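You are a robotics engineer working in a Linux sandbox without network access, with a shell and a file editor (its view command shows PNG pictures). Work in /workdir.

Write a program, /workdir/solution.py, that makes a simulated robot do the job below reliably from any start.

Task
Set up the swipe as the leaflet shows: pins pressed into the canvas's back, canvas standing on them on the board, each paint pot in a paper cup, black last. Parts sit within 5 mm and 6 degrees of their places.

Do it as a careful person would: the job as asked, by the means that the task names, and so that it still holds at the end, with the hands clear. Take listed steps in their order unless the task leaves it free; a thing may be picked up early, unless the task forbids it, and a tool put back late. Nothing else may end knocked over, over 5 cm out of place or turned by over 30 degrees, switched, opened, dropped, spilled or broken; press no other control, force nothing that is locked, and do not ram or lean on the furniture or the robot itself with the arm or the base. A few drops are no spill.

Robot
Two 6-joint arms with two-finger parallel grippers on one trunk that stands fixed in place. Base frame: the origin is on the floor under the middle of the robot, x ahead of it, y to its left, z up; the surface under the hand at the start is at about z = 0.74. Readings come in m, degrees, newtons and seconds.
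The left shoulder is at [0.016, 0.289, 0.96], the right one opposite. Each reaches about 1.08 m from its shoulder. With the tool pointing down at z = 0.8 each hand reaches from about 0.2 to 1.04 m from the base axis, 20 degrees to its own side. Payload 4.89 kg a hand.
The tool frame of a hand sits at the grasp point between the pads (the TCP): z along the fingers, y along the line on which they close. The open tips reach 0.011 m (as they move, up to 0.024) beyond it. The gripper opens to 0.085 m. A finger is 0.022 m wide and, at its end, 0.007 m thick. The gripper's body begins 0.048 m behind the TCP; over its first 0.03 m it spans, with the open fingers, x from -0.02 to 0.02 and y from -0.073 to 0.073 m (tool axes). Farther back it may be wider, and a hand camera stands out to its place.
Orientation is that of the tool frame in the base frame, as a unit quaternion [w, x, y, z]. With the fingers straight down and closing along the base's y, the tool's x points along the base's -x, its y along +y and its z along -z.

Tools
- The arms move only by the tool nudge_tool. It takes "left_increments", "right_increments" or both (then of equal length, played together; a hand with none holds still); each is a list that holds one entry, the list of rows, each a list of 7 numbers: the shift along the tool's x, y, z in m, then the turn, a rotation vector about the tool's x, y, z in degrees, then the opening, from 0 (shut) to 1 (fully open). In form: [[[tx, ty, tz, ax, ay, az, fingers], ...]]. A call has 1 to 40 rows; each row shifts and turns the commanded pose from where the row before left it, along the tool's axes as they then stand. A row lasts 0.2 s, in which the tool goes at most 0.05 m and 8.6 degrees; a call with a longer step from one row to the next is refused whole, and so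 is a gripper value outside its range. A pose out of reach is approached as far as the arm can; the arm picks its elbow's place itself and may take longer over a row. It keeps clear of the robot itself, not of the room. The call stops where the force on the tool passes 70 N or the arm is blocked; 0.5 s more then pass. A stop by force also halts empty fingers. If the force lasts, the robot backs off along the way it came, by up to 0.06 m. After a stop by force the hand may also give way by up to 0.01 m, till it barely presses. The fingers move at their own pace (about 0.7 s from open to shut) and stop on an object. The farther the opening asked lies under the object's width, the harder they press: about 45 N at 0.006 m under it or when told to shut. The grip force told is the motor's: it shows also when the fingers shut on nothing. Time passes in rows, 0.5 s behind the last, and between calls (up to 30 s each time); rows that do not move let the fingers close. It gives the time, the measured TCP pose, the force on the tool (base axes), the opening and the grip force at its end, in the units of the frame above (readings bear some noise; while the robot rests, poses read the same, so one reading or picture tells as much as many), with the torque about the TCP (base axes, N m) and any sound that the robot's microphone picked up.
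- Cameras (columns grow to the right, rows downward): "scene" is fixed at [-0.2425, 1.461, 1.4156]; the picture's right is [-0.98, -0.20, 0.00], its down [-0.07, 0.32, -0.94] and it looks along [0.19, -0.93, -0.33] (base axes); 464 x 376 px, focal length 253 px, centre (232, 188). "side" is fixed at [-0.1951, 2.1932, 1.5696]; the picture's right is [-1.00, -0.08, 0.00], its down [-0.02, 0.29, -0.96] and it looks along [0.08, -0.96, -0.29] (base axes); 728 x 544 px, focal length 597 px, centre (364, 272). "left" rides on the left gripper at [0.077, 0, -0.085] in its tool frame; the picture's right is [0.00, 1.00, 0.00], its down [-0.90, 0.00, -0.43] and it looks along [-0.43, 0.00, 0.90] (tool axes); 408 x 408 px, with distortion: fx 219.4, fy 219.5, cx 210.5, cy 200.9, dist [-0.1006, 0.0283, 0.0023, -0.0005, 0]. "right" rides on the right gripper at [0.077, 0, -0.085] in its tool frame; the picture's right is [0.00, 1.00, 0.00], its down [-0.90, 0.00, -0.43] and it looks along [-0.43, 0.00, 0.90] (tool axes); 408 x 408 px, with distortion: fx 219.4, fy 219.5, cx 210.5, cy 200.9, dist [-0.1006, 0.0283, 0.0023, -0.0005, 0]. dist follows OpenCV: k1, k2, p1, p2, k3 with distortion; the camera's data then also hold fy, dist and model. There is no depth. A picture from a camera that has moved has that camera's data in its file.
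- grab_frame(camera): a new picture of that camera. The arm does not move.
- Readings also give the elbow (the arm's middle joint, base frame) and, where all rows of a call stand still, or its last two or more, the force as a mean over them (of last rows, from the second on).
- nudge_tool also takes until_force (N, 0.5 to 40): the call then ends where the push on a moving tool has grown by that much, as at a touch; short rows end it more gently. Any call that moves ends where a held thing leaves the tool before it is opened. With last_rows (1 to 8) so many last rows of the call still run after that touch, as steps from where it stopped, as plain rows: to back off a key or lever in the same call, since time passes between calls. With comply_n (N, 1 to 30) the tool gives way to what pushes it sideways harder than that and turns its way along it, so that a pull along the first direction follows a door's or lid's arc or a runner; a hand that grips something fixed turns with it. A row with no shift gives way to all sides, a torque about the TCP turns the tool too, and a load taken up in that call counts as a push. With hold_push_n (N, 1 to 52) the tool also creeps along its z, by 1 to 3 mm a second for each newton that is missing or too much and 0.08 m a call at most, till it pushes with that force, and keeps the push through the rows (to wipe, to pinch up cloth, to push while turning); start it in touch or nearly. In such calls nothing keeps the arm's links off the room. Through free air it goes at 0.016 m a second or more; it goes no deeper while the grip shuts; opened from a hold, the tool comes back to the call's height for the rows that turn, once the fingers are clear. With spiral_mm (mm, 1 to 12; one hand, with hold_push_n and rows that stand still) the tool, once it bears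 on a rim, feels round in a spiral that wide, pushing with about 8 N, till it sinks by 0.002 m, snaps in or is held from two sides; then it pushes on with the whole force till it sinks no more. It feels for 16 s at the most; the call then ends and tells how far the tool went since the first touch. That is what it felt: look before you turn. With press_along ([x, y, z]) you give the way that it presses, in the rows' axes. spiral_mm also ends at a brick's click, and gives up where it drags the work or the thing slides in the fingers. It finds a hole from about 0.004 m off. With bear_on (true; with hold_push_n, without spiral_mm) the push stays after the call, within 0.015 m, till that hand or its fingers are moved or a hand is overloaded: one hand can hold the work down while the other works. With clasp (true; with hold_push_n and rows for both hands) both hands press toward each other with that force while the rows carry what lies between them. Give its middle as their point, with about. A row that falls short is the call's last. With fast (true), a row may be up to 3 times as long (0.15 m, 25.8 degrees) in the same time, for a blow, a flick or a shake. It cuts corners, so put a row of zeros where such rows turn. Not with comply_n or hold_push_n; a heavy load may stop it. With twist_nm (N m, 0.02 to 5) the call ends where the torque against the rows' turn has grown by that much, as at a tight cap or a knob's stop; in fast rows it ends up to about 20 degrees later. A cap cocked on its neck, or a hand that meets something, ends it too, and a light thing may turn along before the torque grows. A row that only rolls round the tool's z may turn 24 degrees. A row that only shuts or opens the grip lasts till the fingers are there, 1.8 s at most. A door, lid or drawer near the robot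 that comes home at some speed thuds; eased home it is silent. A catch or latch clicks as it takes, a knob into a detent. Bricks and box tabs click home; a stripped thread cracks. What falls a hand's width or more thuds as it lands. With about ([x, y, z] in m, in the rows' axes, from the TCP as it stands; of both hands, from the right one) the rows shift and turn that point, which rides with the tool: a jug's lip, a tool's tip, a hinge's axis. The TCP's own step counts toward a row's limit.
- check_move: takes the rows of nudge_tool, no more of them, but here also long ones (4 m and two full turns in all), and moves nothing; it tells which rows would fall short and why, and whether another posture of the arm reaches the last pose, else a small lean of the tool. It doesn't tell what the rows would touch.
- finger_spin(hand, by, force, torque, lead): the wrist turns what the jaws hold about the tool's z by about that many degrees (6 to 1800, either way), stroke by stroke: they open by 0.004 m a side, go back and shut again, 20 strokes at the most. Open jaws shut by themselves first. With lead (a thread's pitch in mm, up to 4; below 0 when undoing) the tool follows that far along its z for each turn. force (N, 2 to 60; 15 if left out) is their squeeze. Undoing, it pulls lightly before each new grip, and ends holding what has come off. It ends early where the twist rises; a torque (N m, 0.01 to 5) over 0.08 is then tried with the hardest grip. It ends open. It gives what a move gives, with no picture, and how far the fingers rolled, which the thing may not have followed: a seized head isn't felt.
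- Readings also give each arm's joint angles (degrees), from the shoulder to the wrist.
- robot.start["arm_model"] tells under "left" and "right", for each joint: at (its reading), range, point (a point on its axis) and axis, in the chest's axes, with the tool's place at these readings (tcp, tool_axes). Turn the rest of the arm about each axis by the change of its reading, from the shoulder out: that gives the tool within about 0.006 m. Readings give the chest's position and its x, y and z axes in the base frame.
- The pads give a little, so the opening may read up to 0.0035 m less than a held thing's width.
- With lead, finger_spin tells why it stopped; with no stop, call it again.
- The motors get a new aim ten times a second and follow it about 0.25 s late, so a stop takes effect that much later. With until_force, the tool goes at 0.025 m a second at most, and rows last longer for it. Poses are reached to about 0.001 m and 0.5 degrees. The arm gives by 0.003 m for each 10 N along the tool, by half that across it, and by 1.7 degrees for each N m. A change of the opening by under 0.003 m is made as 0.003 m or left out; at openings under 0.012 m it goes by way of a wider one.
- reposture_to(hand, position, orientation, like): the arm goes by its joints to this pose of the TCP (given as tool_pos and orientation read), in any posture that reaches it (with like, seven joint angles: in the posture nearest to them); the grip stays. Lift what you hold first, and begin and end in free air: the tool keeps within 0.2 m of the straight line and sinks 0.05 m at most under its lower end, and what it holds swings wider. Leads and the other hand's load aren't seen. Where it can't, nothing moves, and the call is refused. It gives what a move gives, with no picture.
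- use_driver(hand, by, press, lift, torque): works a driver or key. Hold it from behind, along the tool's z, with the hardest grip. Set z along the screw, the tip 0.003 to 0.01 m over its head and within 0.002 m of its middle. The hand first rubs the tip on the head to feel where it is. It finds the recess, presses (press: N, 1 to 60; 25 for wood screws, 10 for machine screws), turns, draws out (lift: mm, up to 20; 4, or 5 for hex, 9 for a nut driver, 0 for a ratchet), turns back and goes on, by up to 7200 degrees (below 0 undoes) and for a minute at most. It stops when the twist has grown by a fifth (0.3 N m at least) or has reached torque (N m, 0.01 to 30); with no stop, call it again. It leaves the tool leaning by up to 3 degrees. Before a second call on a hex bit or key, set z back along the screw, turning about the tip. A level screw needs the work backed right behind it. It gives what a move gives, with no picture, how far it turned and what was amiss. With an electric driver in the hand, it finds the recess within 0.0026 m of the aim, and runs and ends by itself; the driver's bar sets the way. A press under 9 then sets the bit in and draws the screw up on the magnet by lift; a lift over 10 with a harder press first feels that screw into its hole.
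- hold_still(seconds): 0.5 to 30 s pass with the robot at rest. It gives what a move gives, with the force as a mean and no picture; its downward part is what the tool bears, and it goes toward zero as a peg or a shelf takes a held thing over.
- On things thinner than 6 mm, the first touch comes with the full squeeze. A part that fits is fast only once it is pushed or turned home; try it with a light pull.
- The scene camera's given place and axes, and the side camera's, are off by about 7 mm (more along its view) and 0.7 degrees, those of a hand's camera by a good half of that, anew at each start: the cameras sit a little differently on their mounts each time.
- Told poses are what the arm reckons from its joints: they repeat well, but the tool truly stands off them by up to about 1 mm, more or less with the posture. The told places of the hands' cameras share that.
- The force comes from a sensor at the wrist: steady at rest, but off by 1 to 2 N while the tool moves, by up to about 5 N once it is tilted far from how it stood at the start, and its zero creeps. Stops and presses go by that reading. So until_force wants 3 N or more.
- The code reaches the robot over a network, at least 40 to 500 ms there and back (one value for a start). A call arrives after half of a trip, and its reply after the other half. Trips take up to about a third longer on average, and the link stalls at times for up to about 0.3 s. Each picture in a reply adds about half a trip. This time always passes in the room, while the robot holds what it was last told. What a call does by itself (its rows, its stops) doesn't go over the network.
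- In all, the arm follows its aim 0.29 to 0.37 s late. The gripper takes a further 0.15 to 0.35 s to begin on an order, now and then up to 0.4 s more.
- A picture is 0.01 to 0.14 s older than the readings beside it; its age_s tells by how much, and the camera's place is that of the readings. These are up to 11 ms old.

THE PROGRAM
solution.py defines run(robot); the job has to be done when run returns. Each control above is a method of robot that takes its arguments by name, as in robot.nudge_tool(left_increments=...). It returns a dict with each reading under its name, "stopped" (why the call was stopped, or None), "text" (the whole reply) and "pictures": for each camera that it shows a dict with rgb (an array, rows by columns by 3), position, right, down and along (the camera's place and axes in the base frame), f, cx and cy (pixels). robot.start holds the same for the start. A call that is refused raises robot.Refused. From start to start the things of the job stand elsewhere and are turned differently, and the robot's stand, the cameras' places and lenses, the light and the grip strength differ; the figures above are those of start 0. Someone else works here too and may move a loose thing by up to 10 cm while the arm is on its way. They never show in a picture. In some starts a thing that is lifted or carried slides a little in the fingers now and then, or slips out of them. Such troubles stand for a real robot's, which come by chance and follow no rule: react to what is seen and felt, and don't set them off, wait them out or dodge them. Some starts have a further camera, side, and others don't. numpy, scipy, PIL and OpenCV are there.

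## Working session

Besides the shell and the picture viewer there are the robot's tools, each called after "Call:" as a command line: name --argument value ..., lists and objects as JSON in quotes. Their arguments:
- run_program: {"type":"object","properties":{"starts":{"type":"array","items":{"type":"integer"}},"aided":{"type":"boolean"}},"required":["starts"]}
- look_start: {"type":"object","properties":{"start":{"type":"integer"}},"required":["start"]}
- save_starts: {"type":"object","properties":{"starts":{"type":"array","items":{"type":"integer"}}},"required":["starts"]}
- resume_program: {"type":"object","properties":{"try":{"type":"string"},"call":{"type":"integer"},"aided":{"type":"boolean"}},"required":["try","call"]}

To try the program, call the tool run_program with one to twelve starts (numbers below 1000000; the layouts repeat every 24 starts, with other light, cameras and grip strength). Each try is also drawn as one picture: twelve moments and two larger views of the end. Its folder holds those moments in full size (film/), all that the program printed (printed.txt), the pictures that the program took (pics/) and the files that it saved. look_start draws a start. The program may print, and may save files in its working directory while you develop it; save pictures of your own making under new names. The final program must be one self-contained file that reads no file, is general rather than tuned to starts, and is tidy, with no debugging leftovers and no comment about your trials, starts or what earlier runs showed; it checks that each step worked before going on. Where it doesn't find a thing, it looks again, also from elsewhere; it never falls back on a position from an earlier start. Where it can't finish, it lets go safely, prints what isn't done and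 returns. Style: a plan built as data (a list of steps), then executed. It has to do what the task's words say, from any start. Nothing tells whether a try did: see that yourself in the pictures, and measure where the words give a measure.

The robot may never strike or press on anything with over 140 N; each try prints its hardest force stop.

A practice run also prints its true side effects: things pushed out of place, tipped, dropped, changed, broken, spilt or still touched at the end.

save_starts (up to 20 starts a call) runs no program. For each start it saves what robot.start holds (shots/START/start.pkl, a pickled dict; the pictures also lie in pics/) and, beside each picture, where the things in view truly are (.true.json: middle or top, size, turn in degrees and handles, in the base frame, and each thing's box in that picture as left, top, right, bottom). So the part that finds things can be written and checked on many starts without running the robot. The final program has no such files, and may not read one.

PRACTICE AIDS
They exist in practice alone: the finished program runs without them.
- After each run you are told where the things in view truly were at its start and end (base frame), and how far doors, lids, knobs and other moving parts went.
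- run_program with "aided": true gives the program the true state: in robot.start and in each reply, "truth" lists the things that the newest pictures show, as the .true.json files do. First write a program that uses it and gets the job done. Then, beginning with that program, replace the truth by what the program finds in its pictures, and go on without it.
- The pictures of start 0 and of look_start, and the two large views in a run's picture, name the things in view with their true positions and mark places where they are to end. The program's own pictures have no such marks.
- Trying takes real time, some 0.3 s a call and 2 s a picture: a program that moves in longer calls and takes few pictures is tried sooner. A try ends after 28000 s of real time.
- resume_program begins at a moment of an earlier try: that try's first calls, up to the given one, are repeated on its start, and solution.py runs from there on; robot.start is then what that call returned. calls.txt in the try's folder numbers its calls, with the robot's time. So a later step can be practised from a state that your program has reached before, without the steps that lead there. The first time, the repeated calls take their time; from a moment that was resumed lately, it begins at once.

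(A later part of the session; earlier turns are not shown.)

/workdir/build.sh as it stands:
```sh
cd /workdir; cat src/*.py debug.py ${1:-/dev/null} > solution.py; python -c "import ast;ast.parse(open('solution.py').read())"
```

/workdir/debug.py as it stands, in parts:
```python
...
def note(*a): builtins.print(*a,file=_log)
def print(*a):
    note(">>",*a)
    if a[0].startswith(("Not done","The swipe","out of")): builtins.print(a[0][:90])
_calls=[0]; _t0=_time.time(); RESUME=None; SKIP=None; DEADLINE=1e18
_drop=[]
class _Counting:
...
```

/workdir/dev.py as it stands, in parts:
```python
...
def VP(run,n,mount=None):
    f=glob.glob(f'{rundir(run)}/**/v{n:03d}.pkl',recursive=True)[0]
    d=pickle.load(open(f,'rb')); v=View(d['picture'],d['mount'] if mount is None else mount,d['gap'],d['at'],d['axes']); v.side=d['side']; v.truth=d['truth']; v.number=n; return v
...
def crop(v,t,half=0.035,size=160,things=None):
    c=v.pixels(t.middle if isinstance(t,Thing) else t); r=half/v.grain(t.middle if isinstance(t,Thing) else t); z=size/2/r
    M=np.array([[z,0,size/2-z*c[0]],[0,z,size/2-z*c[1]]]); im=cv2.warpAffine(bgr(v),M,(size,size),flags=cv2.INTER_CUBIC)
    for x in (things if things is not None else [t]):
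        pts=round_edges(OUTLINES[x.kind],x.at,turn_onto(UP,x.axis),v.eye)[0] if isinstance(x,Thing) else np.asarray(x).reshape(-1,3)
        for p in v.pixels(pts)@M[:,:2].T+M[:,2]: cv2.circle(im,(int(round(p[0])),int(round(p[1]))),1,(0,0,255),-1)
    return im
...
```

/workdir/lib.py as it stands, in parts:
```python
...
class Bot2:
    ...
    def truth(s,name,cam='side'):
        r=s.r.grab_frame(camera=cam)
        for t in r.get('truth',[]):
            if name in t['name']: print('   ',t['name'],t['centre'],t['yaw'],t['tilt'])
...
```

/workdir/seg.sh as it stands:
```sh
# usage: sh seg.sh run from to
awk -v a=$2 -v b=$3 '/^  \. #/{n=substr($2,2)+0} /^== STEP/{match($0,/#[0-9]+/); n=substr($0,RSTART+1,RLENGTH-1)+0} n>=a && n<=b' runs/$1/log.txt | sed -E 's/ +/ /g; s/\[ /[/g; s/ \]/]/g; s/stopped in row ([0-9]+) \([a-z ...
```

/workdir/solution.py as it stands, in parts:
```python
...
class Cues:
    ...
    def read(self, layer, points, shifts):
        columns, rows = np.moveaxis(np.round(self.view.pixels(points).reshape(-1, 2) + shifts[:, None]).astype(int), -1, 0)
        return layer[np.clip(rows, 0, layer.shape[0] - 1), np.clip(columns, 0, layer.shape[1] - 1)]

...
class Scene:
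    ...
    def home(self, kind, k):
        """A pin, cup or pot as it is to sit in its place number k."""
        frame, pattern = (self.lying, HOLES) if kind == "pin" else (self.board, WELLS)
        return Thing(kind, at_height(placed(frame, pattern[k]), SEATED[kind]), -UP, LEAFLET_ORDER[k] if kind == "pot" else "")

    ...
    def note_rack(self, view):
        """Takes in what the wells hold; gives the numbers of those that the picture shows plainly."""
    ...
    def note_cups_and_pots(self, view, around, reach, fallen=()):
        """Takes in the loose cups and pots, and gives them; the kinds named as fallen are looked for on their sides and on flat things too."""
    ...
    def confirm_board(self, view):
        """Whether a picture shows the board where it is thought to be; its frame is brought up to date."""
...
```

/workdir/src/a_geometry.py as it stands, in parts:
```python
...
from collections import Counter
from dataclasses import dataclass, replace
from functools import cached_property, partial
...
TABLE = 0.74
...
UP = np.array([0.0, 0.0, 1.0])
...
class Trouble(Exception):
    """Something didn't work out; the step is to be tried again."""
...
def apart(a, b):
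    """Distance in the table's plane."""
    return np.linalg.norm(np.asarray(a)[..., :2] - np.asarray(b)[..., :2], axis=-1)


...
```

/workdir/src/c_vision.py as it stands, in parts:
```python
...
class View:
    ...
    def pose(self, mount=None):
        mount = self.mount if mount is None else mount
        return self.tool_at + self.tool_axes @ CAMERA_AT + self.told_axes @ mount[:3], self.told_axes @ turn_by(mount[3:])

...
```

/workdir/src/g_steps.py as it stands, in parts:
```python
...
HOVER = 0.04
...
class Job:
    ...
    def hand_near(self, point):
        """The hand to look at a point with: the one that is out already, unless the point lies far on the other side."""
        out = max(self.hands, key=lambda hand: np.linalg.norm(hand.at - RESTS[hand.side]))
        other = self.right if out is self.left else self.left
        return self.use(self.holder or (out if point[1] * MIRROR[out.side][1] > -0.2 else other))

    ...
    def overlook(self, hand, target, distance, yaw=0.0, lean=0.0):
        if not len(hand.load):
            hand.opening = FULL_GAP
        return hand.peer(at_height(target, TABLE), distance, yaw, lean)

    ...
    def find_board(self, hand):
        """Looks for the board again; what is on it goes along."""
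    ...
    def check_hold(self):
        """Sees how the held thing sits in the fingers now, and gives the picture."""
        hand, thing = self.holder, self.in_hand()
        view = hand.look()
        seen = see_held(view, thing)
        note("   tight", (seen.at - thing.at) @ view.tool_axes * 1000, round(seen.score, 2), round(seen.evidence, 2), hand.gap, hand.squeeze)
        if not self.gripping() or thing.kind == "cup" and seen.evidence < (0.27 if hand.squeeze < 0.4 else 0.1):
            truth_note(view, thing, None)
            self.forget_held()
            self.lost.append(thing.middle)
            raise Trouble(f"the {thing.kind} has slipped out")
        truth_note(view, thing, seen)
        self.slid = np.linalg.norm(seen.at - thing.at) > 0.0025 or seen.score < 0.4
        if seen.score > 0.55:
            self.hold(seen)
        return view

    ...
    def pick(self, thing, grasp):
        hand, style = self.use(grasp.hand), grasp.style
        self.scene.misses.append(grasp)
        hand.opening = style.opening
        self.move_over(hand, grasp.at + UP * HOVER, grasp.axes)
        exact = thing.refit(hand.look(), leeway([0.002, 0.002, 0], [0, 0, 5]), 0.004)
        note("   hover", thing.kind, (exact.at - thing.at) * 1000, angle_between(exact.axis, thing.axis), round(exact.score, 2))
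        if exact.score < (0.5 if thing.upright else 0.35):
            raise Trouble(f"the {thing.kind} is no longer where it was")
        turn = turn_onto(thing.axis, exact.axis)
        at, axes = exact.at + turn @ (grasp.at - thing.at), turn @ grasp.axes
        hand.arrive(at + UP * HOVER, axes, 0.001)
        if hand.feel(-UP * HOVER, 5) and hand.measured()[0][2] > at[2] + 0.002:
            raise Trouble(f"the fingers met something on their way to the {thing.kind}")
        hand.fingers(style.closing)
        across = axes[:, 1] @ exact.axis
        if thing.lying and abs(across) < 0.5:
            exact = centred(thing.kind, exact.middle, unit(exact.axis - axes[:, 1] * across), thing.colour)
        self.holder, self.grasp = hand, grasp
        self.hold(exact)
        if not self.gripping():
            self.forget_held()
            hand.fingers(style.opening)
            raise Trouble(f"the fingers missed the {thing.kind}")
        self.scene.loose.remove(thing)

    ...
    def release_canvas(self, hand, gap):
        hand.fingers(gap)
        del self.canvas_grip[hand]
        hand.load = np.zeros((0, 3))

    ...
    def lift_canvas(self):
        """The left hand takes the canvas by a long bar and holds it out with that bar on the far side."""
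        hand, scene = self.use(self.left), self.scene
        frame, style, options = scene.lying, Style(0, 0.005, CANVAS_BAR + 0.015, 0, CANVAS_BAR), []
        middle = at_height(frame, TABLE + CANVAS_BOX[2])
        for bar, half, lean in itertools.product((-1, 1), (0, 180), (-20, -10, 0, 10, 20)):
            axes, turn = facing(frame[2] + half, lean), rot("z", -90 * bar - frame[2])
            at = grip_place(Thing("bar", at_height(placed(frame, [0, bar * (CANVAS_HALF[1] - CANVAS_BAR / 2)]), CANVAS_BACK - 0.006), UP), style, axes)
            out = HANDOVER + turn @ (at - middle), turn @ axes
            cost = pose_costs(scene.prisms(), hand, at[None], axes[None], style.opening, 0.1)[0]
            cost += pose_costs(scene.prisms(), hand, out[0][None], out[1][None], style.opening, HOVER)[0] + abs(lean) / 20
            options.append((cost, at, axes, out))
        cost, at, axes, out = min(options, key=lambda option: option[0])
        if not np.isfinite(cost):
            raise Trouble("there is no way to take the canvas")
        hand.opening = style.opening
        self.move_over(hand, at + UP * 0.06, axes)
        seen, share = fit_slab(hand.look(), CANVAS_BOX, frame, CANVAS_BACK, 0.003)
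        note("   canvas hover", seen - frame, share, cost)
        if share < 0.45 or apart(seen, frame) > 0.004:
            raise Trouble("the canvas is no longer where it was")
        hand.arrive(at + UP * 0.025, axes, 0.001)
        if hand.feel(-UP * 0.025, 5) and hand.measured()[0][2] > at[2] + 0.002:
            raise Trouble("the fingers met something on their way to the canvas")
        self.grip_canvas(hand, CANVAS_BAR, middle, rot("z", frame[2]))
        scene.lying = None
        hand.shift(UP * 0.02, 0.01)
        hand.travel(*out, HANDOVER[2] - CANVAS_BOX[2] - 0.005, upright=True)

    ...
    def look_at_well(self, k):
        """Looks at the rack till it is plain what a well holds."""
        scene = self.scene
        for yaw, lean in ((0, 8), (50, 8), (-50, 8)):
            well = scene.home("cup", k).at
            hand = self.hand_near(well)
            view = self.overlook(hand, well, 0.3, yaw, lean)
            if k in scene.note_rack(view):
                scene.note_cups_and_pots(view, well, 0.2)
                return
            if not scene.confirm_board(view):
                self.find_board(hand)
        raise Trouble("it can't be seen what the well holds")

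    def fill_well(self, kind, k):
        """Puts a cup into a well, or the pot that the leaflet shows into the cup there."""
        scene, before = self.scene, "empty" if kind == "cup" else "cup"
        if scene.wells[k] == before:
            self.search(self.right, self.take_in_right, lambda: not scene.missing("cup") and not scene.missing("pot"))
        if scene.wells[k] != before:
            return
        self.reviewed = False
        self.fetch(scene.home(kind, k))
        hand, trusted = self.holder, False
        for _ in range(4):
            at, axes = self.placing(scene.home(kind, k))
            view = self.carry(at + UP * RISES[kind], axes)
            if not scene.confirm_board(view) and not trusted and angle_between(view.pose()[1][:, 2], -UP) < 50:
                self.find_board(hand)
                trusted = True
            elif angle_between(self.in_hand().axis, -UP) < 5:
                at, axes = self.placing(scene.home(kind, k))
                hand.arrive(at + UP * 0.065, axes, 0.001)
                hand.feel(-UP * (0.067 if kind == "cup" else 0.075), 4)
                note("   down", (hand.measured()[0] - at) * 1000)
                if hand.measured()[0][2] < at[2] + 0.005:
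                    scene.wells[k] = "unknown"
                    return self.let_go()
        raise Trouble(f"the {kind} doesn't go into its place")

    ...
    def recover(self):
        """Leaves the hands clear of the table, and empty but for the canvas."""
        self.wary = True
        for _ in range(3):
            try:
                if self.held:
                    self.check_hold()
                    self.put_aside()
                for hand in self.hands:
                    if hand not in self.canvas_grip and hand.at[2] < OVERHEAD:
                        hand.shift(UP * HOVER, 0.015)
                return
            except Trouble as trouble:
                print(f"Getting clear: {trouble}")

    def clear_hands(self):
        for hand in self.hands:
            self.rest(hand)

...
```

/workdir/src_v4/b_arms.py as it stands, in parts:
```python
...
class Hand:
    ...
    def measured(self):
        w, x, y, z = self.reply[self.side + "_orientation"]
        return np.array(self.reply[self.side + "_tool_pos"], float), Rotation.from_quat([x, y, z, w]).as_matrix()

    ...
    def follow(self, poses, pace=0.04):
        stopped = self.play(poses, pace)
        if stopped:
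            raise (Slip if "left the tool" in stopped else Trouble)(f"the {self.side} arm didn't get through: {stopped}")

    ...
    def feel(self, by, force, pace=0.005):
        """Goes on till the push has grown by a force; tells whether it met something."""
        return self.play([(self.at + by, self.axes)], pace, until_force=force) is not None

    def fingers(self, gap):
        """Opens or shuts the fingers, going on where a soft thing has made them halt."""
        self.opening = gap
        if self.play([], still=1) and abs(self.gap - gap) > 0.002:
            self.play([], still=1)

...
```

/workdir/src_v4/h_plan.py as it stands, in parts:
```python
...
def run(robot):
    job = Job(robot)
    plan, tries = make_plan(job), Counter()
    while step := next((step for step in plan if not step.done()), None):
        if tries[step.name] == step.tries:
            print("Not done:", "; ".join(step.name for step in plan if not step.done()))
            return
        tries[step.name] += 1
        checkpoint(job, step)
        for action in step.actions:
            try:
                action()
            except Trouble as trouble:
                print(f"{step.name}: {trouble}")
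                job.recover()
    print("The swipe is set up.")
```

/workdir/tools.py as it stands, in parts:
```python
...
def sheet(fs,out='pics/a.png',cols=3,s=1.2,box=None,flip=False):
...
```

```bash
cd /workdir && python - <<'E'
def sub(f,a,b,n=1):
    s=open(f).read(); assert s.count(a)==n,(f,a,s.count(a)); open(f,'w').write(s.replace(a,b))
G='src/g_steps.py'
sub(G,'seen.evidence < (0.27 if hand.squeeze < 0.4 else 0.1):','seen.evidence < 0.27 and hand.squeeze < 0.4:')
sub(G,'''round(exact.score, 2))
        if exact.score < (0.5 if thing.upright else 0.35):''','''round(exact.score, 2), round(exact.evidence, 2))
        if exact.score < 0.35 or exact.evidence < 0.25:''')
sub(G,'''        if hand.feel(-UP * HOVER, 5) and hand.measured()[0][2] > at[2] + 0.002:
            raise Trouble(f"the fingers met something on their way to the {thing.kind}")
''','''        if not hand.sink_to(at[2]):
            raise Trouble(f"the fingers met something on their way to the {thing.kind}")
''')
sub(G,'''        if hand.feel(-UP * 0.025, 5) and hand.measured()[0][2] > at[2] + 0.002:
''','''        if not hand.sink_to(at[2]):
''')
sub('src/b_arms.py','''    def fingers(self, gap):
''','''    def sink_to(self, z):
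        """Goes down by feel, after a touch once more to a little above the height; tells whether it got there."""
        return any(not self.feel(UP * (aim - self.measured()[0][2]), 5) or self.measured()[0][2] < aim + 0.002 for aim in (z, z + 0.0012))

    def fingers(self, gap):
''')
sub(G,'''        for yaw, lean in ((0, 8), (50, 8), (-50, 8)):
            well = scene.home("cup", k).at
            hand = self.hand_near(well)
            view = self.overlook(hand, well, 0.3, yaw, lean)
            if k in scene.note_rack(view):
                scene.note_cups_and_pots(view, well, 0.2)
                return
            if not scene.confirm_board(view):
                self.find_board(hand)
''','''        for yaw, lean in ((0, 0), next(self.angles), next(self.angles)):
            well = scene.home("cup", k).at
            hand = self.hand_near(well)
            view = self.overlook(hand, well, 0.3, yaw, lean + 8)
            if k in scene.note_rack(view):
                scene.note_cups_and_pots(view, well, 0.2)
                return
            if not scene.confirm_board(view):
                self.find_board(hand)
            elif any(not cup.upright and apart(cup.middle, well) < 0.045 for cup in scene.note_cups_and_pots(view, well, 0.1, ["cup"])):
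                scene.wells[k] = "empty" if scene.wells[k] == "unknown" else scene.wells[k]
                return
''')
sub(G,'''                note("   down", (hand.measured()[0] - at) * 1000)
''','''                note("   down", (hand.measured()[0] - at) * 1000)
                if kind == "pot" and 0.0015 < hand.measured()[0][2] - at[2] < 0.012:
                    hand.feel(-UP * 0.015, 9)
                    note("   down again", (hand.measured()[0] - at) * 1000)
''')
sub(G,'''    def clear_hands(self):
''','''    def give_up(self):
        """Sets the canvas down if a hand still holds it, and takes the hands away."""
        with suppress(Trouble):
            for hand in list(self.canvas_grip):
                hand.feel(UP * (TABLE - hand.at[2]), 5)
                self.release_canvas(hand, 0.05)
                hand.follow([(hand.at - 0.05 * hand.axes[:, 2] + UP * rise, hand.axes) for rise in (0, 0.1)], 0.015)
            self.clear_hands()

    def clear_hands(self):
''')
sub('src/a_geometry.py','from dataclasses','from contextlib import suppress\nfrom dataclasses')
H='src/h_plan.py'
sub(H,'''            print("Not done:", "; ".join(step.name for step in plan if not step.done()))
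''','''            job.give_up()
            print("Not done:", "; ".join(step.name for step in plan if not step.done()))
''')
sub(H,'except Trouble as trouble:','except (Trouble, robot.Refused, ValueError, IndexError) as trouble:')
sub('debug.py','''    note(">>",*a)
''','''    note(">>",*a)
    import sys,traceback
    if sys.exc_info()[0] and not issubclass(sys.exc_info()[0],Trouble): note(">> x: EXCEPTION",traceback.format_exc())
''')
E
echo "DEADLINE=_time.time()+4800" > mode.py; sh build.sh mode.py; wc -l solution.py
```

```text
2036 solution.py
```

Call:
run_program --starts '[16,17,18,20,21,27,28,29,30,31]' --aided true

```text
start 16: the program ran to its end; ended at 866 s after 330 calls; force stops 0; side effects: none; picture: runs/025_start16/film.png
truly, at the start (base frame, m): narrow canvas middle [0.836, 0.288, 0.751], turned 5.0 degrees; small paper cup middle [0.693, -0.246, 0.768], turned -4.0 degrees; green paint pot middle [1.066, -0.198, 0.778], turned 7.0 degrees; small paper cup middle [0.705, -0.324, 0.768], turned 9.0 degrees; magenta paint pot middle [1.037, -0.288, 0.778], turned 72.0 degrees; small paper cup middle [0.725, -0.451, 0.768], turned 15.0 degrees; teal paint pot middle [0.942, -0.216, 0.778], turned -7.0 degrees; small paper cup middle [0.844, -0.229, 0.768], turned 5.0 degrees; violet paint pot middle [0.844, -0.431, 0.778], turned 151.0 degrees; small paper cup middle [0.834, -0.304, 0.768], turned -9.0 degrees; black paint pot middle [0.932, -0.369, 0.778], turned 5.0 degrees; blue push pin middle [0.687, 0.045, 0.752], turned 165.0 degrees; blue push pin middle [0.716, 0.422, 0.752], turned 135.0 degrees; blue push pin middle [0.825, 0.482, 0.752], turned 81.0 degrees; blue push pin middle [0.972, 0.474, 0.752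], turned -109.0 degrees; pin block middle [0.847, 0.4, 0.75], turned -90.0 degrees
truly, at the end (base frame, m): narrow canvas middle [0.802, 0.011, 0.794], turned 90.0 degrees; small paper cup middle [0.916, 0.009, 0.779], turned -125.0 degrees; green paint pot middle [0.915, 0.146, 0.795], turned 26.0 degrees; small paper cup middle [0.915, 0.078, 0.779], turned -42.0 degrees; magenta paint pot middle [0.915, 0.077, 0.795], turned 132.0 degrees; small paper cup middle [0.915, 0.146, 0.779], turned -97.0 degrees; teal paint pot middle [0.915, 0.009, 0.795], turned 83.0 degrees; small paper cup middle [0.914, -0.127, 0.779], turned 46.0 degrees; violet paint pot middle [0.914, -0.059, 0.795], turned -139.0 degrees; small paper cup middle [0.914, -0.058, 0.779], turned 132.0 degrees; black paint pot middle [0.914, -0.127, 0.795], turned 39.0 degrees; blue push pin middle [0.838, 0.149, 0.774], turned -105.0 degrees; blue push pin middle [0.764, 0.149, 0.774], turned -90.0 degrees; blue push pin middle [0.84, -0.128, 0.774], turned -99.0 degrees; blue push pin middle [0.766, -0.128, 0.774], turned 51.0 degrees
The swipe is set up.

start 17: the program ran to its end; ended at 973 s after 374 calls; force stops 0; side effects: none; picture: runs/025_start17/film.png
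truly, at the start (base frame, m): narrow canvas middle [0.793, 0.322, 0.751], turned 7.0 degrees; small paper cup middle [0.643, -0.173, 0.768], turned -2.0 degrees; green paint pot middle [0.946, -0.189, 0.778], turned -152.0 degrees; small paper cup middle [0.666, -0.278, 0.768], turned -11.0 degrees; magenta paint pot middle [1.112, -0.276, 0.778], turned -163.0 degrees; small paper cup middle [0.705, -0.364, 0.768], turned -24.0 degrees; teal paint pot middle [0.849, -0.203, 0.778], turned 0.0 degrees; small paper cup middle [0.74, -0.179, 0.768], turned -18.0 degrees; violet paint pot middle [0.801, -0.376, 0.778], turned -160.0 degrees; small paper cup middle [0.747, -0.263, 0.768], turned -2.0 degrees; black paint pot middle [0.863, -0.284, 0.778], turned 0.0 degrees; blue push pin middle [0.97, 0.46, 0.752], turned 140.0 degrees; blue push pin middle [0.944, 0.193, 0.752], turned 107.0 degrees; blue push pin middle [0.903, 0.433, 0.752], turned 21.0 degrees; pin block middle [0.797, 0.45, 0.75], turned -90.0 degrees; pouring board middle [0.796, 0.06, 0.757], turned -90.0 degrees
truly, at the end (base frame, m): narrow canvas middle [0.752, 0.06, 0.794], turned 90.0 degrees; small paper cup middle [0.864, 0.197, 0.779], turned -152.0 degrees; green paint pot middle [0.863, 0.196, 0.795], turned -92.0 degrees; small paper cup middle [0.864, 0.061, 0.779], turned -110.0 degrees; magenta paint pot middle [0.865, 0.128, 0.795], turned -113.0 degrees; small paper cup middle [0.865, -0.076, 0.779], turned -114.0 degrees; teal paint pot middle [0.864, 0.061, 0.795], turned 121.0 degrees; small paper cup middle [0.865, 0.129, 0.779], turned 111.0 degrees; violet paint pot middle [0.865, -0.008, 0.795], turned -90.0 degrees; small paper cup middle [0.864, -0.008, 0.779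], turned 77.0 degrees; black paint pot middle [0.866, -0.076, 0.795], turned 50.0 degrees; blue push pin middle [0.714, -0.078, 0.774], turned 151.0 degrees; blue push pin middle [0.788, -0.079, 0.774], turned -133.0 degrees; pin block middle [0.797, 0.45, 0.75], turned -90.0 degrees
The swipe is set up.

start 18: the program ran to its end; ended at 897 s after 353 calls; force stops 0; side effects: none; picture: runs/025_start18/film.png
truly, at the start (base frame, m): narrow canvas middle [0.872, 0.206, 0.751], turned -2.0 degrees; small paper cup middle [0.701, -0.299, 0.768], turned -19.0 degrees; green paint pot middle [1.0, -0.296, 0.778], turned 81.0 degrees; small paper cup middle [0.717, -0.379, 0.768], turned 2.0 degrees; magenta paint pot middle [1.126, -0.409, 0.778], turned -26.0 degrees; small paper cup middle [0.73, -0.503, 0.768], turned 1.0 degrees; teal paint pot middle [0.91, -0.274, 0.778], turned -3.0 degrees; small paper cup middle [0.786, -0.264, 0.768], turned 3.0 degrees; violet paint pot middle [0.847, -0.534, 0.778], turned -139.0 degrees; small paper cup middle [0.796, -0.384, 0.768], turned 9.0 degrees; black paint pot middle [0.905, -0.357, 0.778], turned -5.0 degrees; blue push pin middle [0.696, 0.397, 0.752], turned 157.0 degrees; blue push pin middle [0.919, 0.401, 0.752], turned 40.0 degrees; blue push pin middle [0.858, 0.304, 0.752], turned 42.0 degrees; blue push pin middle [1.068, 0.301, 0.752], turned 53.0 degrees
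truly, at the end (base frame, m): narrow canvas middle [0.801, -0.04, 0.794], turned 90.0 degrees; small paper cup middle [0.915, -0.109, 0.779], turned -138.0 degrees; green paint pot middle [0.915, 0.097, 0.795], turned 170.0 degrees; small paper cup middle [0.914, 0.029, 0.779], turned -69.0 degrees; magenta paint pot middle [0.915, 0.029, 0.795], turned 33.0 degrees; small paper cup middle [0.915, 0.097, 0.779], turned -79.0 degrees; teal paint pot middle [0.914, -0.039, 0.795], turned -3.0 degrees; small paper cup middle [0.915, -0.175, 0.779], turned -58.0 degrees; violet paint pot middle [0.915, -0.108, 0.795], turned -68.0 degrees; small paper cup middle [0.914, -0.04, 0.779], turned 90.0 degrees; black paint pot middle [0.914, -0.176, 0.795], turned 55.0 degrees; blue push pin middle [0.765, 0.099, 0.774], turned -67.0 degrees; blue push pin middle [0.763, -0.178, 0.774], turned -148.0 degrees; blue push pin middle [0.837, -0.179, 0.774], turned -97.0 degrees; blue push pin middle [0.839, 0.098, 0.774], turned -43.0 degrees
The swipe is set up.

start 20: the program ran to its end; ended at 342 s after 131 calls; force stops 0; side effects: none; picture: runs/025_start20/film.png
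truly, at the start (base frame, m): narrow canvas middle [0.843, 0.265, 0.751], turned 0.0 degrees; small paper cup middle [0.718, -0.22, 0.768], turned 13.0 degrees; green paint pot middle [1.008, -0.157, 0.778], turned 15.0 degrees; small paper cup middle [0.728, -0.323, 0.768], turned 27.0 degrees; magenta paint pot middle [0.928, -0.439, 0.778], turned 133.0 degrees; small paper cup middle [0.821, -0.422, 0.768], turned -17.0 degrees; teal paint pot middle [0.965, -0.246, 0.778], turned 7.0 degrees; small paper cup middle [0.845, -0.249, 0.768], turned -3.0 degrees; violet paint pot middle [0.738, -0.489, 0.778], turned -96.0 degrees; small paper cup middle [0.82, -0.334, 0.768], turned 16.0 degrees; black paint pot middle [0.958, -0.348, 0.778], turned 3.0 degrees; blue push pin middle [0.814, 0.361, 0.77], turned -76.0 degrees; blue push pin middle [0.755, 0.495, 0.752], turned -147.0 degrees; blue push pin middle [1.078, 0.267, 0.752], turned 85.0 degrees; blue push pin middle [1.074, 0.389, 0.752], turned 171.0 degrees; pin block middle [0.855, 0.387, 0.75], turned -90.0 degrees
truly, at the end (base frame, m): narrow canvas middle [0.844, 0.265, 0.751], turned 0.0 degrees; small paper cup middle [0.718, -0.22, 0.768], turned 13.0 degrees; green paint pot middle [1.008, -0.157, 0.778], turned 15.0 degrees; small paper cup middle [0.728, -0.323, 0.768], turned 27.0 degrees; magenta paint pot middle [0.928, -0.439, 0.778], turned 133.0 degrees; small paper cup middle [0.821, -0.422, 0.768], turned -17.0 degrees; teal paint pot middle [0.965, -0.246, 0.778], turned 7.0 degrees; small paper cup middle [0.845, -0.249, 0.768], turned -3.0 degrees; violet paint pot middle [0.738, -0.489, 0.778], turned -96.0 degrees; small paper cup middle [0.82, -0.334, 0.768], turned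 16.0 degrees; black paint pot middle [0.958, -0.348, 0.778], turned 3.0 degrees; blue push pin middle [0.814, 0.339, 0.752], turned 24.0 degrees; blue push pin middle [0.983, 0.229, 0.771], turned 170.0 degrees; blue push pin middle [0.983, 0.303, 0.771], turned -139.0 degrees; blue push pin middle [0.706, 0.227, 0.771], turned -88.0 degrees
Not done:

start 21: the program ran to its end; ended at 800 s after 323 calls; force stops 0; side effects: none; picture: runs/025_start21/film.png
truly, at the start (base frame, m): narrow canvas middle [0.784, 0.27, 0.751], turned 1.0 degrees; small paper cup middle [0.679, -0.243, 0.768], turned 13.0 degrees; green paint pot middle [0.957, -0.244, 0.778], turned 85.0 degrees; small paper cup middle [0.665, -0.322, 0.768], turned 7.0 degrees; magenta paint pot middle [1.031, -0.373, 0.778], turned 122.0 degrees; small paper cup middle [0.821, -0.448, 0.768], turned -1.0 degrees; teal paint pot middle [0.865, -0.236, 0.778], turned -130.0 degrees; small paper cup middle [0.77, -0.227, 0.768], turned 16.0 degrees; violet paint pot middle [0.907, -0.502, 0.778], turned -180.0 degrees; small paper cup middle [0.768, -0.313, 0.768], turned 15.0 degrees; black paint pot middle [0.854, -0.353, 0.778], turned -20.0 degrees; blue push pin middle [0.729, 0.49, 0.752], turned 167.0 degrees; blue push pin middle [0.63, 0.096, 0.752], turned 130.0 degrees; blue push pin middle [0.843, 0.351, 0.752], turned -116.0 degrees; blue push pin middle [0.893, 0.51, 0.752], turned 157.0 degrees
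truly, at the end (base frame, m): narrow canvas middle [0.753, 0.012, 0.794], turned 90.0 degrees; small paper cup middle [0.865, 0.01, 0.779], turned -108.0 degrees; green paint pot middle [0.864, 0.145, 0.795], turned 96.0 degrees; small paper cup middle [0.865, -0.125, 0.779], turned -49.0 degrees; magenta paint pot middle [0.864, 0.077, 0.795], turned -178.0 degrees; small paper cup middle [0.865, -0.058, 0.779], turned 19.0 degrees; teal paint pot middle [0.865, 0.01, 0.795], turned -90.0 degrees; small paper cup middle [0.864, 0.077, 0.779], turned 56.0 degrees; violet paint pot middle [0.865, -0.058, 0.795], turned -109.0 degrees; small paper cup middle [0.864, 0.146, 0.779], turned 94.0 degrees; black paint pot middle [0.865, -0.126, 0.795], turned 30.0 degrees; blue push pin middle [0.715, 0.15, 0.774], turned -95.0 degrees; blue push pin middle [0.789, 0.15, 0.774], turned -100.0 degrees; blue push pin middle [0.79, -0.127, 0.774], turned -40.0 degrees; blue push pin middle [0.716, -0.127, 0.774], turned 166.0 degrees; pin block middle [0.797, 0.4, 0.75], turned -90.0 degrees
The swipe is set up.

start 27: the program ran to its end; ended at 842 s after 303 calls; force stops 0; side effects: none; picture: runs/025_start27/film.png
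truly, at the start (base frame, m): narrow canvas middle [0.814, 0.236, 0.751], turned -4.0 degrees; small paper cup middle [0.659, -0.281, 0.768], turned -1.0 degrees; green paint pot middle [1.015, -0.302, 0.778], turned 9.0 degrees; small paper cup middle [0.649, -0.369, 0.768], turned 8.0 degrees; magenta paint pot middle [0.961, -0.384, 0.778], turned -98.0 degrees; small paper cup middle [0.814, -0.512, 0.768], turned -15.0 degrees; teal paint pot middle [0.871, -0.299, 0.778], turned 176.0 degrees; small paper cup middle [0.789, -0.295, 0.768], turned -20.0 degrees; violet paint pot middle [0.698, -0.555, 0.778], turned -145.0 degrees; small paper cup middle [0.746, -0.38, 0.768], turned 25.0 degrees; black paint pot middle [0.872, -0.385, 0.778], turned 18.0 degrees; blue push pin middle [0.686, 0.463, 0.752], turned -178.0 degrees; blue push pin middle [0.644, 0.36, 0.752], turned 164.0 degrees; blue push pin middle [1.044, 0.357, 0.752], turned 78.0 degrees; blue push pin middle [0.882, 0.4, 0.752], turned -162.0 degrees; pin block middle [0.787, 0.365, 0.75], turned -84.0 degrees
truly, at the end (base frame, m): narrow canvas middle [0.752, -0.04, 0.794], turned 90.0 degrees; small paper cup middle [0.865, -0.039, 0.779], turned -121.0 degrees; green paint pot middle [0.864, 0.095, 0.795], turned 19.0 degrees; small paper cup middle [0.865, 0.028, 0.779], turned -154.0 degrees; magenta paint pot middle [0.865, 0.028, 0.795], turned -7.0 degrees; small paper cup middle [0.864, 0.095, 0.779], turned 29.0 degrees; teal paint pot middle [0.865, -0.04, 0.795], turned -128.0 degrees; small paper cup middle [0.865, -0.108, 0.779], turned 21.0 degrees; violet paint pot middle [0.864, -0.108, 0.795], turned 145.0 degrees; small paper cup middle [0.865, -0.176, 0.779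], turned -15.0 degrees; black paint pot middle [0.865, -0.176, 0.795], turned 78.0 degrees; blue push pin middle [0.714, 0.098, 0.774], turned -88.0 degrees; blue push pin middle [0.788, 0.098, 0.774], turned -103.0 degrees; blue push pin middle [0.715, -0.179, 0.774], turned 140.0 degrees; blue push pin middle [0.789, -0.179, 0.774], turned -97.0 degrees
The swipe is set up.

start 28: the program ran to its end; ended at 908 s after 339 calls; force stops 0; side effects: none; picture: runs/025_start28/film.png
truly, at the start (base frame, m): narrow canvas middle [0.772, 0.217, 0.751], turned -4.0 degrees; small paper cup middle [0.684, -0.26, 0.768], turned -5.0 degrees; green paint pot middle [0.974, -0.194, 0.778], turned -31.0 degrees; small paper cup middle [0.646, -0.383, 0.768], turned -7.0 degrees; magenta paint pot middle [1.018, -0.375, 0.778], turned -159.0 degrees; small paper cup middle [0.714, -0.481, 0.768], turned 15.0 degrees; teal paint pot middle [0.849, -0.279, 0.778], turned 5.0 degrees; small paper cup middle [0.773, -0.266, 0.768], turned 4.0 degrees; violet paint pot middle [0.832, -0.561, 0.778], turned 12.0 degrees; small paper cup middle [0.802, -0.356, 0.768], turned 7.0 degrees; black paint pot middle [0.918, -0.363, 0.778], turned 14.0 degrees; blue push pin middle [0.867, 0.446, 0.752], turned 135.0 degrees; blue push pin middle [0.657, 0.373, 0.752], turned -148.0 degrees; blue push pin middle [0.957, 0.335, 0.752], turned 88.0 degrees; blue push pin middle [0.968, 0.069, 0.752], turned 143.0 degrees; pin block middle [0.797, 0.35, 0.75], turned -90.0 degrees
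truly, at the end (base frame, m): narrow canvas middle [0.751, -0.04, 0.794], turned 90.0 degrees; small paper cup middle [0.864, 0.096, 0.779], turned -4.0 degrees; green paint pot middle [0.864, 0.095, 0.795], turned -1.0 degrees; small paper cup middle [0.864, 0.028, 0.779], turned -128.0 degrees; magenta paint pot middle [0.864, 0.028, 0.795], turned -99.0 degrees; small paper cup middle [0.864, -0.108, 0.779], turned -35.0 degrees; teal paint pot middle [0.865, -0.04, 0.795], turned 55.0 degrees; small paper cup middle [0.865, -0.04, 0.779], turned -76.0 degrees; violet paint pot middle [0.864, -0.108, 0.795], turned 84.0 degrees; small paper cup middle [0.864, -0.177, 0.779], turned 37.0 degrees; black paint pot middle [0.864, -0.177, 0.795], turned 75.0 degrees; blue push pin middle [0.788, 0.099, 0.774], turned -87.0 degrees; blue push pin middle [0.714, -0.179, 0.774], turned -53.0 degrees; blue push pin middle [0.714, 0.098, 0.774], turned -119.0 degrees; blue push pin middle [0.788, -0.178, 0.774], turned -131.0 degrees
The swipe is set up.

start 29: the program ran to its end; ended at 806 s after 316 calls; force stops 0; side effects: none; picture: runs/025_start29/film.png
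truly, at the start (base frame, m): narrow canvas middle [0.778, 0.242, 0.751], turned 0.0 degrees; small paper cup middle [0.7, -0.3, 0.768], turned 2.0 degrees; green paint pot middle [0.956, -0.318, 0.778], turned 26.0 degrees; small paper cup middle [0.679, -0.384, 0.768], turned 11.0 degrees; magenta paint pot middle [0.943, -0.443, 0.778], turned 139.0 degrees; small paper cup middle [0.651, -0.469, 0.768], turned -16.0 degrees; teal paint pot middle [0.856, -0.274, 0.778], turned -14.0 degrees; small paper cup middle [0.772, -0.285, 0.768], turned 0.0 degrees; violet paint pot middle [0.751, -0.561, 0.778], turned -60.0 degrees; small paper cup middle [0.772, -0.401, 0.768], turned 10.0 degrees; black paint pot middle [0.854, -0.392, 0.778], turned 0.0 degrees; blue push pin middle [0.646, 0.137, 0.752], turned 164.0 degrees; blue push pin middle [0.644, 0.382, 0.752], turned 115.0 degrees; blue push pin middle [0.966, 0.319, 0.752], turned 163.0 degrees; blue push pin middle [0.828, 0.424, 0.752], turned 68.0 degrees; pin block middle [0.797, 0.35, 0.75], turned -90.0 degrees
truly, at the end (base frame, m): narrow canvas middle [0.752, -0.039, 0.794], turned 90.0 degrees; small paper cup middle [0.865, -0.175, 0.779], turned -68.0 degrees; green paint pot middle [0.865, 0.096, 0.795], turned 46.0 degrees; small paper cup middle [0.865, 0.028, 0.779], turned -140.0 degrees; magenta paint pot middle [0.865, 0.028, 0.795], turned -161.0 degrees; small paper cup middle [0.865, -0.04, 0.779], turned -117.0 degrees; teal paint pot middle [0.865, -0.04, 0.795], turned 7.0 degrees; small paper cup middle [0.865, 0.096, 0.779], turned 2.0 degrees; violet paint pot middle [0.865, -0.109, 0.795], turned 21.0 degrees; small paper cup middle [0.865, -0.109, 0.779], turned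 71.0 degrees; black paint pot middle [0.865, -0.176, 0.795], turned 51.0 degrees; blue push pin middle [0.714, 0.099, 0.774], turned -83.0 degrees; blue push pin middle [0.788, 0.099, 0.774], turned -98.0 degrees; blue push pin middle [0.715, -0.178, 0.774], turned 168.0 degrees; blue push pin middle [0.789, -0.178, 0.774], turned -100.0 degrees
The swipe is set up.

start 30: the program ran to its end; ended at 995 s after 373 calls; force stops 0; side effects: none; picture: runs/025_start30/film.png
truly, at the start (base frame, m): narrow canvas middle [0.826, 0.203, 0.751], turned 0.0 degrees; small paper cup middle [0.724, -0.351, 0.768], turned -5.0 degrees; green paint pot middle [1.026, -0.226, 0.778], turned -92.0 degrees; small paper cup middle [0.714, -0.435, 0.768], turned -13.0 degrees; magenta paint pot middle [1.013, -0.46, 0.778], turned 13.0 degrees; small paper cup middle [0.754, -0.538, 0.768], turned 14.0 degrees; teal paint pot middle [0.969, -0.316, 0.778], turned -98.0 degrees; small paper cup middle [0.843, -0.333, 0.768], turned 8.0 degrees; violet paint pot middle [0.88, -0.569, 0.778], turned -96.0 degrees; small paper cup middle [0.805, -0.458, 0.768], turned -92.0 degrees; black paint pot middle [0.901, -0.435, 0.778], turned -17.0 degrees; blue push pin middle [0.824, 0.398, 0.752], turned 106.0 degrees; blue push pin middle [0.681, 0.009, 0.752], turned -113.0 degrees; blue push pin middle [1.045, 0.12, 0.752], turned 126.0 degrees; pin block middle [0.847, 0.3, 0.75], turned -90.0 degrees; pouring board middle [0.846, -0.09, 0.757], turned -90.0 degrees
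truly, at the end (base frame, m): narrow canvas middle [0.802, -0.09, 0.794], turned -90.0 degrees; small paper cup middle [0.915, -0.091, 0.779], turned -176.0 degrees; green paint pot middle [0.916, 0.046, 0.795], turned -82.0 degrees; small paper cup middle [0.915, -0.226, 0.779], turned -137.0 degrees; magenta paint pot middle [0.915, -0.022, 0.795], turned 54.0 degrees; small paper cup middle [0.915, -0.022, 0.779], turned -50.0 degrees; teal paint pot middle [0.916, -0.091, 0.795], turned -48.0 degrees; small paper cup middle [0.915, -0.159, 0.779], turned 108.0 degrees; violet paint pot middle [0.916, -0.159, 0.795], turned -22.0 degrees; small paper cup middle [0.916, 0.046, 0.779], turned -81.0 degrees; black paint pot middle [0.915, -0.227, 0.795], turned 43.0 degrees; blue push pin middle [0.765, -0.228, 0.774], turned 84.0 degrees
The swipe is set up.

start 31: the program ran to its end; ended at 775 s after 317 calls; force stops 0; side effects: none; picture: runs/025_start31/film.png
truly, at the start (base frame, m): narrow canvas middle [0.793, 0.119, 0.751], turned 5.0 degrees; small paper cup middle [0.663, -0.404, 0.768], turned -1.0 degrees; green paint pot middle [0.957, -0.333, 0.778], turned 106.0 degrees; small paper cup middle [0.662, -0.485, 0.768], turned 3.0 degrees; magenta paint pot middle [1.039, -0.485, 0.778], turned -157.0 degrees; small paper cup middle [0.676, -0.611, 0.768], turned 180.0 degrees; teal paint pot middle [0.873, -0.387, 0.778], turned -6.0 degrees; small paper cup middle [0.763, -0.376, 0.768], turned 1.0 degrees; violet paint pot middle [0.837, -0.557, 0.778], turned -84.0 degrees; small paper cup middle [0.753, -0.466, 0.768], turned -84.0 degrees; black paint pot middle [0.931, -0.479, 0.778], turned 4.0 degrees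; blue push pin middle [0.635, -0.047, 0.752], turned -152.0 degrees; blue push pin middle [0.834, 0.253, 0.752], turned 20.0 degrees; blue push pin middle [0.978, -0.052, 0.752], turned 18.0 degrees; blue push pin middle [1.015, 0.153, 0.752], turned 75.0 degrees; pin block middle [0.748, 0.285, 0.75], turned -60.0 degrees
truly, at the end (base frame, m): narrow canvas middle [0.752, -0.139, 0.794], turned 90.0 degrees; small paper cup middle [0.865, -0.139, 0.779], turned -61.0 degrees; green paint pot middle [0.865, -0.005, 0.795], turned 136.0 degrees; small paper cup middle [0.865, -0.073, 0.779], turned 64.0 degrees; magenta paint pot middle [0.865, -0.073, 0.795], turned -96.0 degrees; small paper cup middle [0.865, -0.005, 0.779], turned -40.0 degrees; teal paint pot middle [0.865, -0.14, 0.795], turned 44.0 degrees; small paper cup middle [0.865, -0.208, 0.779], turned 23.0 degrees; violet paint pot middle [0.866, -0.208, 0.795], turned -134.0 degrees; small paper cup middle [0.865, -0.276, 0.779], turned -114.0 degrees; black paint pot middle [0.866, -0.276, 0.795], turned 63.0 degrees; blue push pin middle [0.715, -0.278, 0.774], turned -169.0 degrees; blue push pin middle [0.789, -0.001, 0.774], turned -112.0 degrees
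The swipe is set up.
```

```bash
cd /workdir; cat > troubles.sh <<'E'
for s in "$@"; do echo "--- $s"; awk '/^  \. #/{n=$2} /^== STEP/{st=$3" "$4} /^>>/{ if ($0 !~ /The swipe/) { sub(/^>> [^:]*: /,""); sub(/the commanded pose.*/,""); printf " [%s %s: %s]", st, n, substr($0,1,70)}} END{print ""}' runs/$s/log.txt; done
E
sh troubles.sh $(ls runs | grep ^025); grep -h "down again" -B2 runs/025*/log.txt | grep down
```

```text
--- 025_start16
 [pin 1 #29: the pin has slipped out] [black pot #301: the pot has slipped out]
--- 025_start17
 [pin 1 #29: the fingers met something on their way to the pin] [pin 1 #39: the fingers met something on their way to the pin]
--- 025_start18
 [violet pot #300: the pot is no longer where it was] [violet pot #306: the pot is no longer where it was]
--- 025_start20
 [pin 4 #99: there is no way to take the pin] [pin 4 #103: there is no way to take the pin] [pin 4 #107: there is no way to take the pin] [pin 4 #111: there is no way to take the pin] [pin 4 #115: there is no way to take the pin] [pin 4 #119: there is no way to take the pin] [pin 4 #123: there is no way to take the pin] [pin 4 #127: there is no way to take the pin] [pin 4 #131: pin 4 pressed into the canvas; canvas standing on the board; cup 1 in ]
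--- 025_start21
 [cup 2 #166: the cup is no longer where it was]
--- 025_start27

--- 025_start28
 [pin 4 #93: the pin has slid in the fingers] [violet pot #286: the pot is no longer where it was] [violet pot #292: the pot is no longer where it was]
--- 025_start29

--- 025_start30
 [cup 2 #207: the cup has slipped out]
--- 025_start31
```

```bash
cd /workdir && sh seg.sh 025_start20 78 131 170 | grep -v "^ \. " | head -90
```

```text
 look v026 left
 plan pin [0.9004 0.5054 0.7502] [0.1188 -0.9891 0.0872] 0.91
 ('left', 0.038, 3.5, 50) None
 look v027 left
 hover pin [-0.1998 -0.4345 0.] 0.5656762122645829 0.87 0.76
 look v028 left
 tight [0.1676 -0.3126 0.1807] 0.65 0.84 0.0198 41.7
 TRUTH pin prior-true [-0.3 1.1 -0.1] tilt 0 2 seen-true [-0.1 0.6 0.1] 0
 hole [0.7058 0.2272 0.762] [0.7061 0.2273 0.793]
 pressed True [0.4447 -0.9301 -14.4828] 243.2 @3 it sank and bears again, or is held from two sides
 look v029 left
 holes [0.8445 0.2653 0.3339] ['pin', 'empty', 'pin', 'pin'] [(array([0.8327, 0.3876]), 0.73), (array([0.8169, 0.3599]), 0.77), (array([0.8157, 0.3574]), 0.66), (array([0
== STEP pin 4 pressed into the canvas #98 real 310 cpu 17
 look v030 left
 plan pin [0.8152 0.3461 0.7502] [-0.0527 -0.9948 0.0872] 0.78
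 None None
>> pin 4 pressed into the canvas: there is no way to take the pin
 look v031 left
 holes [0.8443 0.2649 0.3227] ['pin', 'empty', 'pin', 'pin'] [(array([0.8327, 0.3876]), 0.73), (array([0.8169, 0.3599]), 0.77), (array([0.8157, 0.3574]), 0.66), (array([0
== STEP pin 4 pressed into the canvas #102 real 325 cpu 20
 look v032 left
 plan pin [0.814 0.3174 0.7502] [-0.0037 0.9962 0.0872] 0.78
 None None
>> pin 4 pressed into the canvas: there is no way to take the pin
 look v033 left
 holes [0.8444 0.2652 0.326] ['pin', 'empty', 'pin', 'pin'] [(array([0.8327, 0.3876]), 0.73), (array([0.8169, 0.3599]), 0.77), (array([0.8157, 0.3574]), 0.66), (array([0.
== STEP pin 4 pressed into the canvas #106 real 339 cpu 23
 look v034 left
 plan pin [0.8143 0.3178 0.7502] [-0.0059 0.9962 0.0872] 0.78
 None None
>> pin 4 pressed into the canvas: there is no way to take the pin
 look v035 left
 holes [0.8447 0.2651 0.3384] ['pin', 'empty', 'pin', 'pin'] [(array([0.8327, 0.3876]), 0.73), (array([0.8169, 0.3599]), 0.77), (array([0.8157, 0.3574]), 0.66), (array([0
== STEP pin 4 pressed into the canvas #110 real 350 cpu 26
 look v036 left
 plan pin [0.8145 0.3173 0.7502] [-0.0046 0.9962 0.0872] 0.81
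 None None
>> pin 4 pressed into the canvas: there is no way to take the pin
 look v037 left
 holes [0.8442 0.2651 0.3326] ['pin', 'empty', 'pin', 'pin'] [(array([0.8327, 0.3876]), 0.73), (array([0.8169, 0.3599]), 0.77), (array([0.8157, 0.3574]), 0.66), (array([0
== STEP pin 4 pressed into the canvas #114 real 363 cpu 29
 look v038 left
 plan pin [0.8142 0.3183 0.7502] [-0.0154 0.9961 0.0872] 0.77
 None None
>> pin 4 pressed into the canvas: there is no way to take the pin
 look v039 left
 holes [0.8442 0.2654 0.3189] ['pin', 'empty', 'pin', 'pin'] [(array([0.8327, 0.3876]), 0.73), (array([0.8169, 0.3599]), 0.77), (array([0.8157, 0.3574]), 0.66), (array([0
== STEP pin 4 pressed into the canvas #118 real 373 cpu 32
 look v040 left
 plan pin [0.814 0.3171 0.7502] [-0.0039 0.9962 0.0872] 0.8
 None None
>> pin 4 pressed into the canvas: there is no way to take the pin
 look v041 left
 holes [0.8445 0.2653 0.3056] ['pin', 'empty', 'pin', 'pin'] [(array([0.8327, 0.3876]), 0.73), (array([0.8169, 0.3599]), 0.77), (array([0.8157, 0.3574]), 0.66), (array([0
== STEP pin 4 pressed into the canvas #122 real 385 cpu 35
 look v042 left
 plan pin [0.8143 0.3179 0.7502] [-0.0115 0.9961 0.0872] 0.77
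 None None
>> pin 4 pressed into the canvas: there is no way to take the pin
 look v043 left
 holes [0.844 0.2655 0.3412] ['pin', 'empty', 'pin', 'pin'] [(array([0.8327, 0.3876]), 0.73), (array([0.8169, 0.3599]), 0.77), (array([0.8157, 0.3574]), 0.66), (array([0.
== STEP pin 4 pressed into the canvas #126 real 395 cpu 37
 look v044 left
 plan pin [0.8144 0.3164 0.7502] [-0.0179 0.996 0.0872] 0.76
 None None
>> pin 4 pressed into the canvas: there is no way to take the pin
 look v045 left
 holes [0.8444 0.2655 0.3123] ['pin', 'empty', 'pin', 'pin'] [(array([0.8327, 0.3876]), 0.73), (array([0.8169, 0.3599]), 0.77), (array([0.8157, 0.3574]), 0.66), (array([0
>> Not done: pin 4 pressed into the canvas; canvas standing on the board; cup 1 in the rack; cup 2 in the rack; cup 3 in the rack; cup 4 in the rack; cup 5 in the rack; g
```

```bash
cd /workdir && python - <<'E'
from dev import *
ims=[]
for n in (9,10,29,30,32,34,36,38):
    v=VP('025_start20',n); ims.append(crop(v,np.array([0.814,0.345,0.76]),0.07,300,things=[]))
    print(n,[ (t['centre'],t.get('tilt'),t.get('turn'),t.get('yaw')) for t in v.truth if 'pin' in t['name'] and apart(t['centre'],[0.81,0.35])<0.06])
sheet(ims,cols=4,s=1)
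print(v.truth[-1])
E
grep -n "holes\|slab" runs/025_start20/log.txt | cut -c1-330 | head -12
```

```text
9 [([0.855, 0.387, 0.75], 0, None, -90.0)]
10 [([0.814, 0.361, 0.77], 1, None, -76.0)]
29 [([0.814, 0.339, 0.752], 95, None, 24.0), ([0.855, 0.387, 0.75], 0, None, -90.0)]
30 [([0.814, 0.339, 0.752], 95, None, 24.0), ([0.855, 0.387, 0.75], 0, None, -90.0)]
32 [([0.814, 0.339, 0.752], 95, None, 24.0), ([0.855, 0.387, 0.75], 0, None, -90.0)]
34 [([0.814, 0.339, 0.752], 95, None, 24.0), ([0.855, 0.387, 0.75], 0, None, -90.0)]
36 [([0.814, 0.339, 0.752], 95, None, 24.0), ([0.855, 0.387, 0.75], 0, None, -90.0)]
38 [([0.814, 0.339, 0.752], 95, None, 24.0), ([0.855, 0.387, 0.75], 0, None, -90.0)]
{'name': 'pin block', 'centre': [0.855, 0.387, 0.75], 'size': [0.048, 0.18, 0.021], 'yaw': -90.0, 'tilt': 0, 'foot_top_z': [0.74, 0.761]}
31:   slab warm [0.8555 0.3863 0.3589] 0.58 1.0
57:   holes [0.8438 0.265  0.4362] ['empty', 'empty', 'pin', 'empty'] [(array([0.8327, 0.3876]), 0.73), (array([0.8169, 0.3599]), 0.77), (array([0.8157, 0.3574]), 0.66), (array([1.0734, 0.4103]), 0.8), (array([0.8137, 0.3466]), 0.78), (array([1.0983, 0.2709]), 0.85)]
99:   holes [0.8444 0.2652 0.3429] ['empty', 'empty', 'pin', 'pin'] [(array([0.8327, 0.3876]), 0.73), (array([0.8169, 0.3599]), 0.77), (array([0.8157, 0.3574]), 0.66), (array([1.0718, 0.4109]), 0.9), (array([0.814, 0.347]), 0.77)]
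143:   holes [0.8445 0.2653 0.3339] ['pin', 'empty', 'pin', 'pin'] [(array([0.8327, 0.3876]), 0.73), (array([0.8169, 0.3599]), 0.77), (array([0.8157, 0.3574]), 0.66), (array([0.8139, 0.3472]), 0.77)]
152:   holes [0.8443 0.2649 0.3227] ['pin', 'empty', 'pin', 'pin'] [(array([0.8327, 0.3876]), 0.73), (array([0.8169, 0.3599]), 0.77), (array([0.8157, 0.3574]), 0.66), (array([0.815 , 0.3165]), 0.75)]
161:   holes [0.8444 0.2652 0.326 ] ['pin', 'empty', 'pin', 'pin'] [(array([0.8327, 0.3876]), 0.73), (array([0.8169, 0.3599]), 0.77), (array([0.8157, 0.3574]), 0.66), (array([0.8144, 0.3201]), 0.78)]
170:   holes [0.8447 0.2651 0.3384] ['pin', 'empty', 'pin', 'pin'] [(array([0.8327, 0.3876]), 0.73), (array([0.8169, 0.3599]), 0.77), (array([0.8157, 0.3574]), 0.66), (array([0.8141, 0.347 ]), 0.74)]
179:   holes [0.8442 0.2651 0.3326] ['pin', 'empty', 'pin', 'pin'] [(array([0.8327, 0.3876]), 0.73), (array([0.8169, 0.3599]), 0.77), (array([0.8157, 0.3574]), 0.66), (array([0.8136, 0.3468]), 0.77)]
188:   holes [0.8442 0.2654 0.3189] ['pin', 'empty', 'pin', 'pin'] [(array([0.8327, 0.3876]), 0.73), (array([0.8169, 0.3599]), 0.77), (array([0.8157, 0.3574]), 0.66), (array([0.8138, 0.3471]), 0.76)]
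197:   holes [0.8445 0.2653 0.3056] ['pin', 'empty', 'pin', 'pin'] [(array([0.8327, 0.3876]), 0.73), (array([0.8169, 0.3599]), 0.77), (array([0.8157, 0.3574]), 0.66), (array([0.814 , 0.3472]), 0.77)]
206:   holes [0.844  0.2655 0.3412] ['pin', 'empty', 'pin', 'pin'] [(array([0.8327, 0.3876]), 0.73), (array([0.8169, 0.3599]), 0.77), (array([0.8157, 0.3574]), 0.66), (array([0.8134, 0.3168]), 0.74)]
215:   holes [0.8444 0.2655 0.3123] ['pin', 'empty', 'pin', 'pin'] [(array([0.8327, 0.3876]), 0.73), (array([0.8169, 0.3599]), 0.77), (array([0.8157, 0.3574]), 0.66), (array([0.814 , 0.3471]), 0.76)]
```

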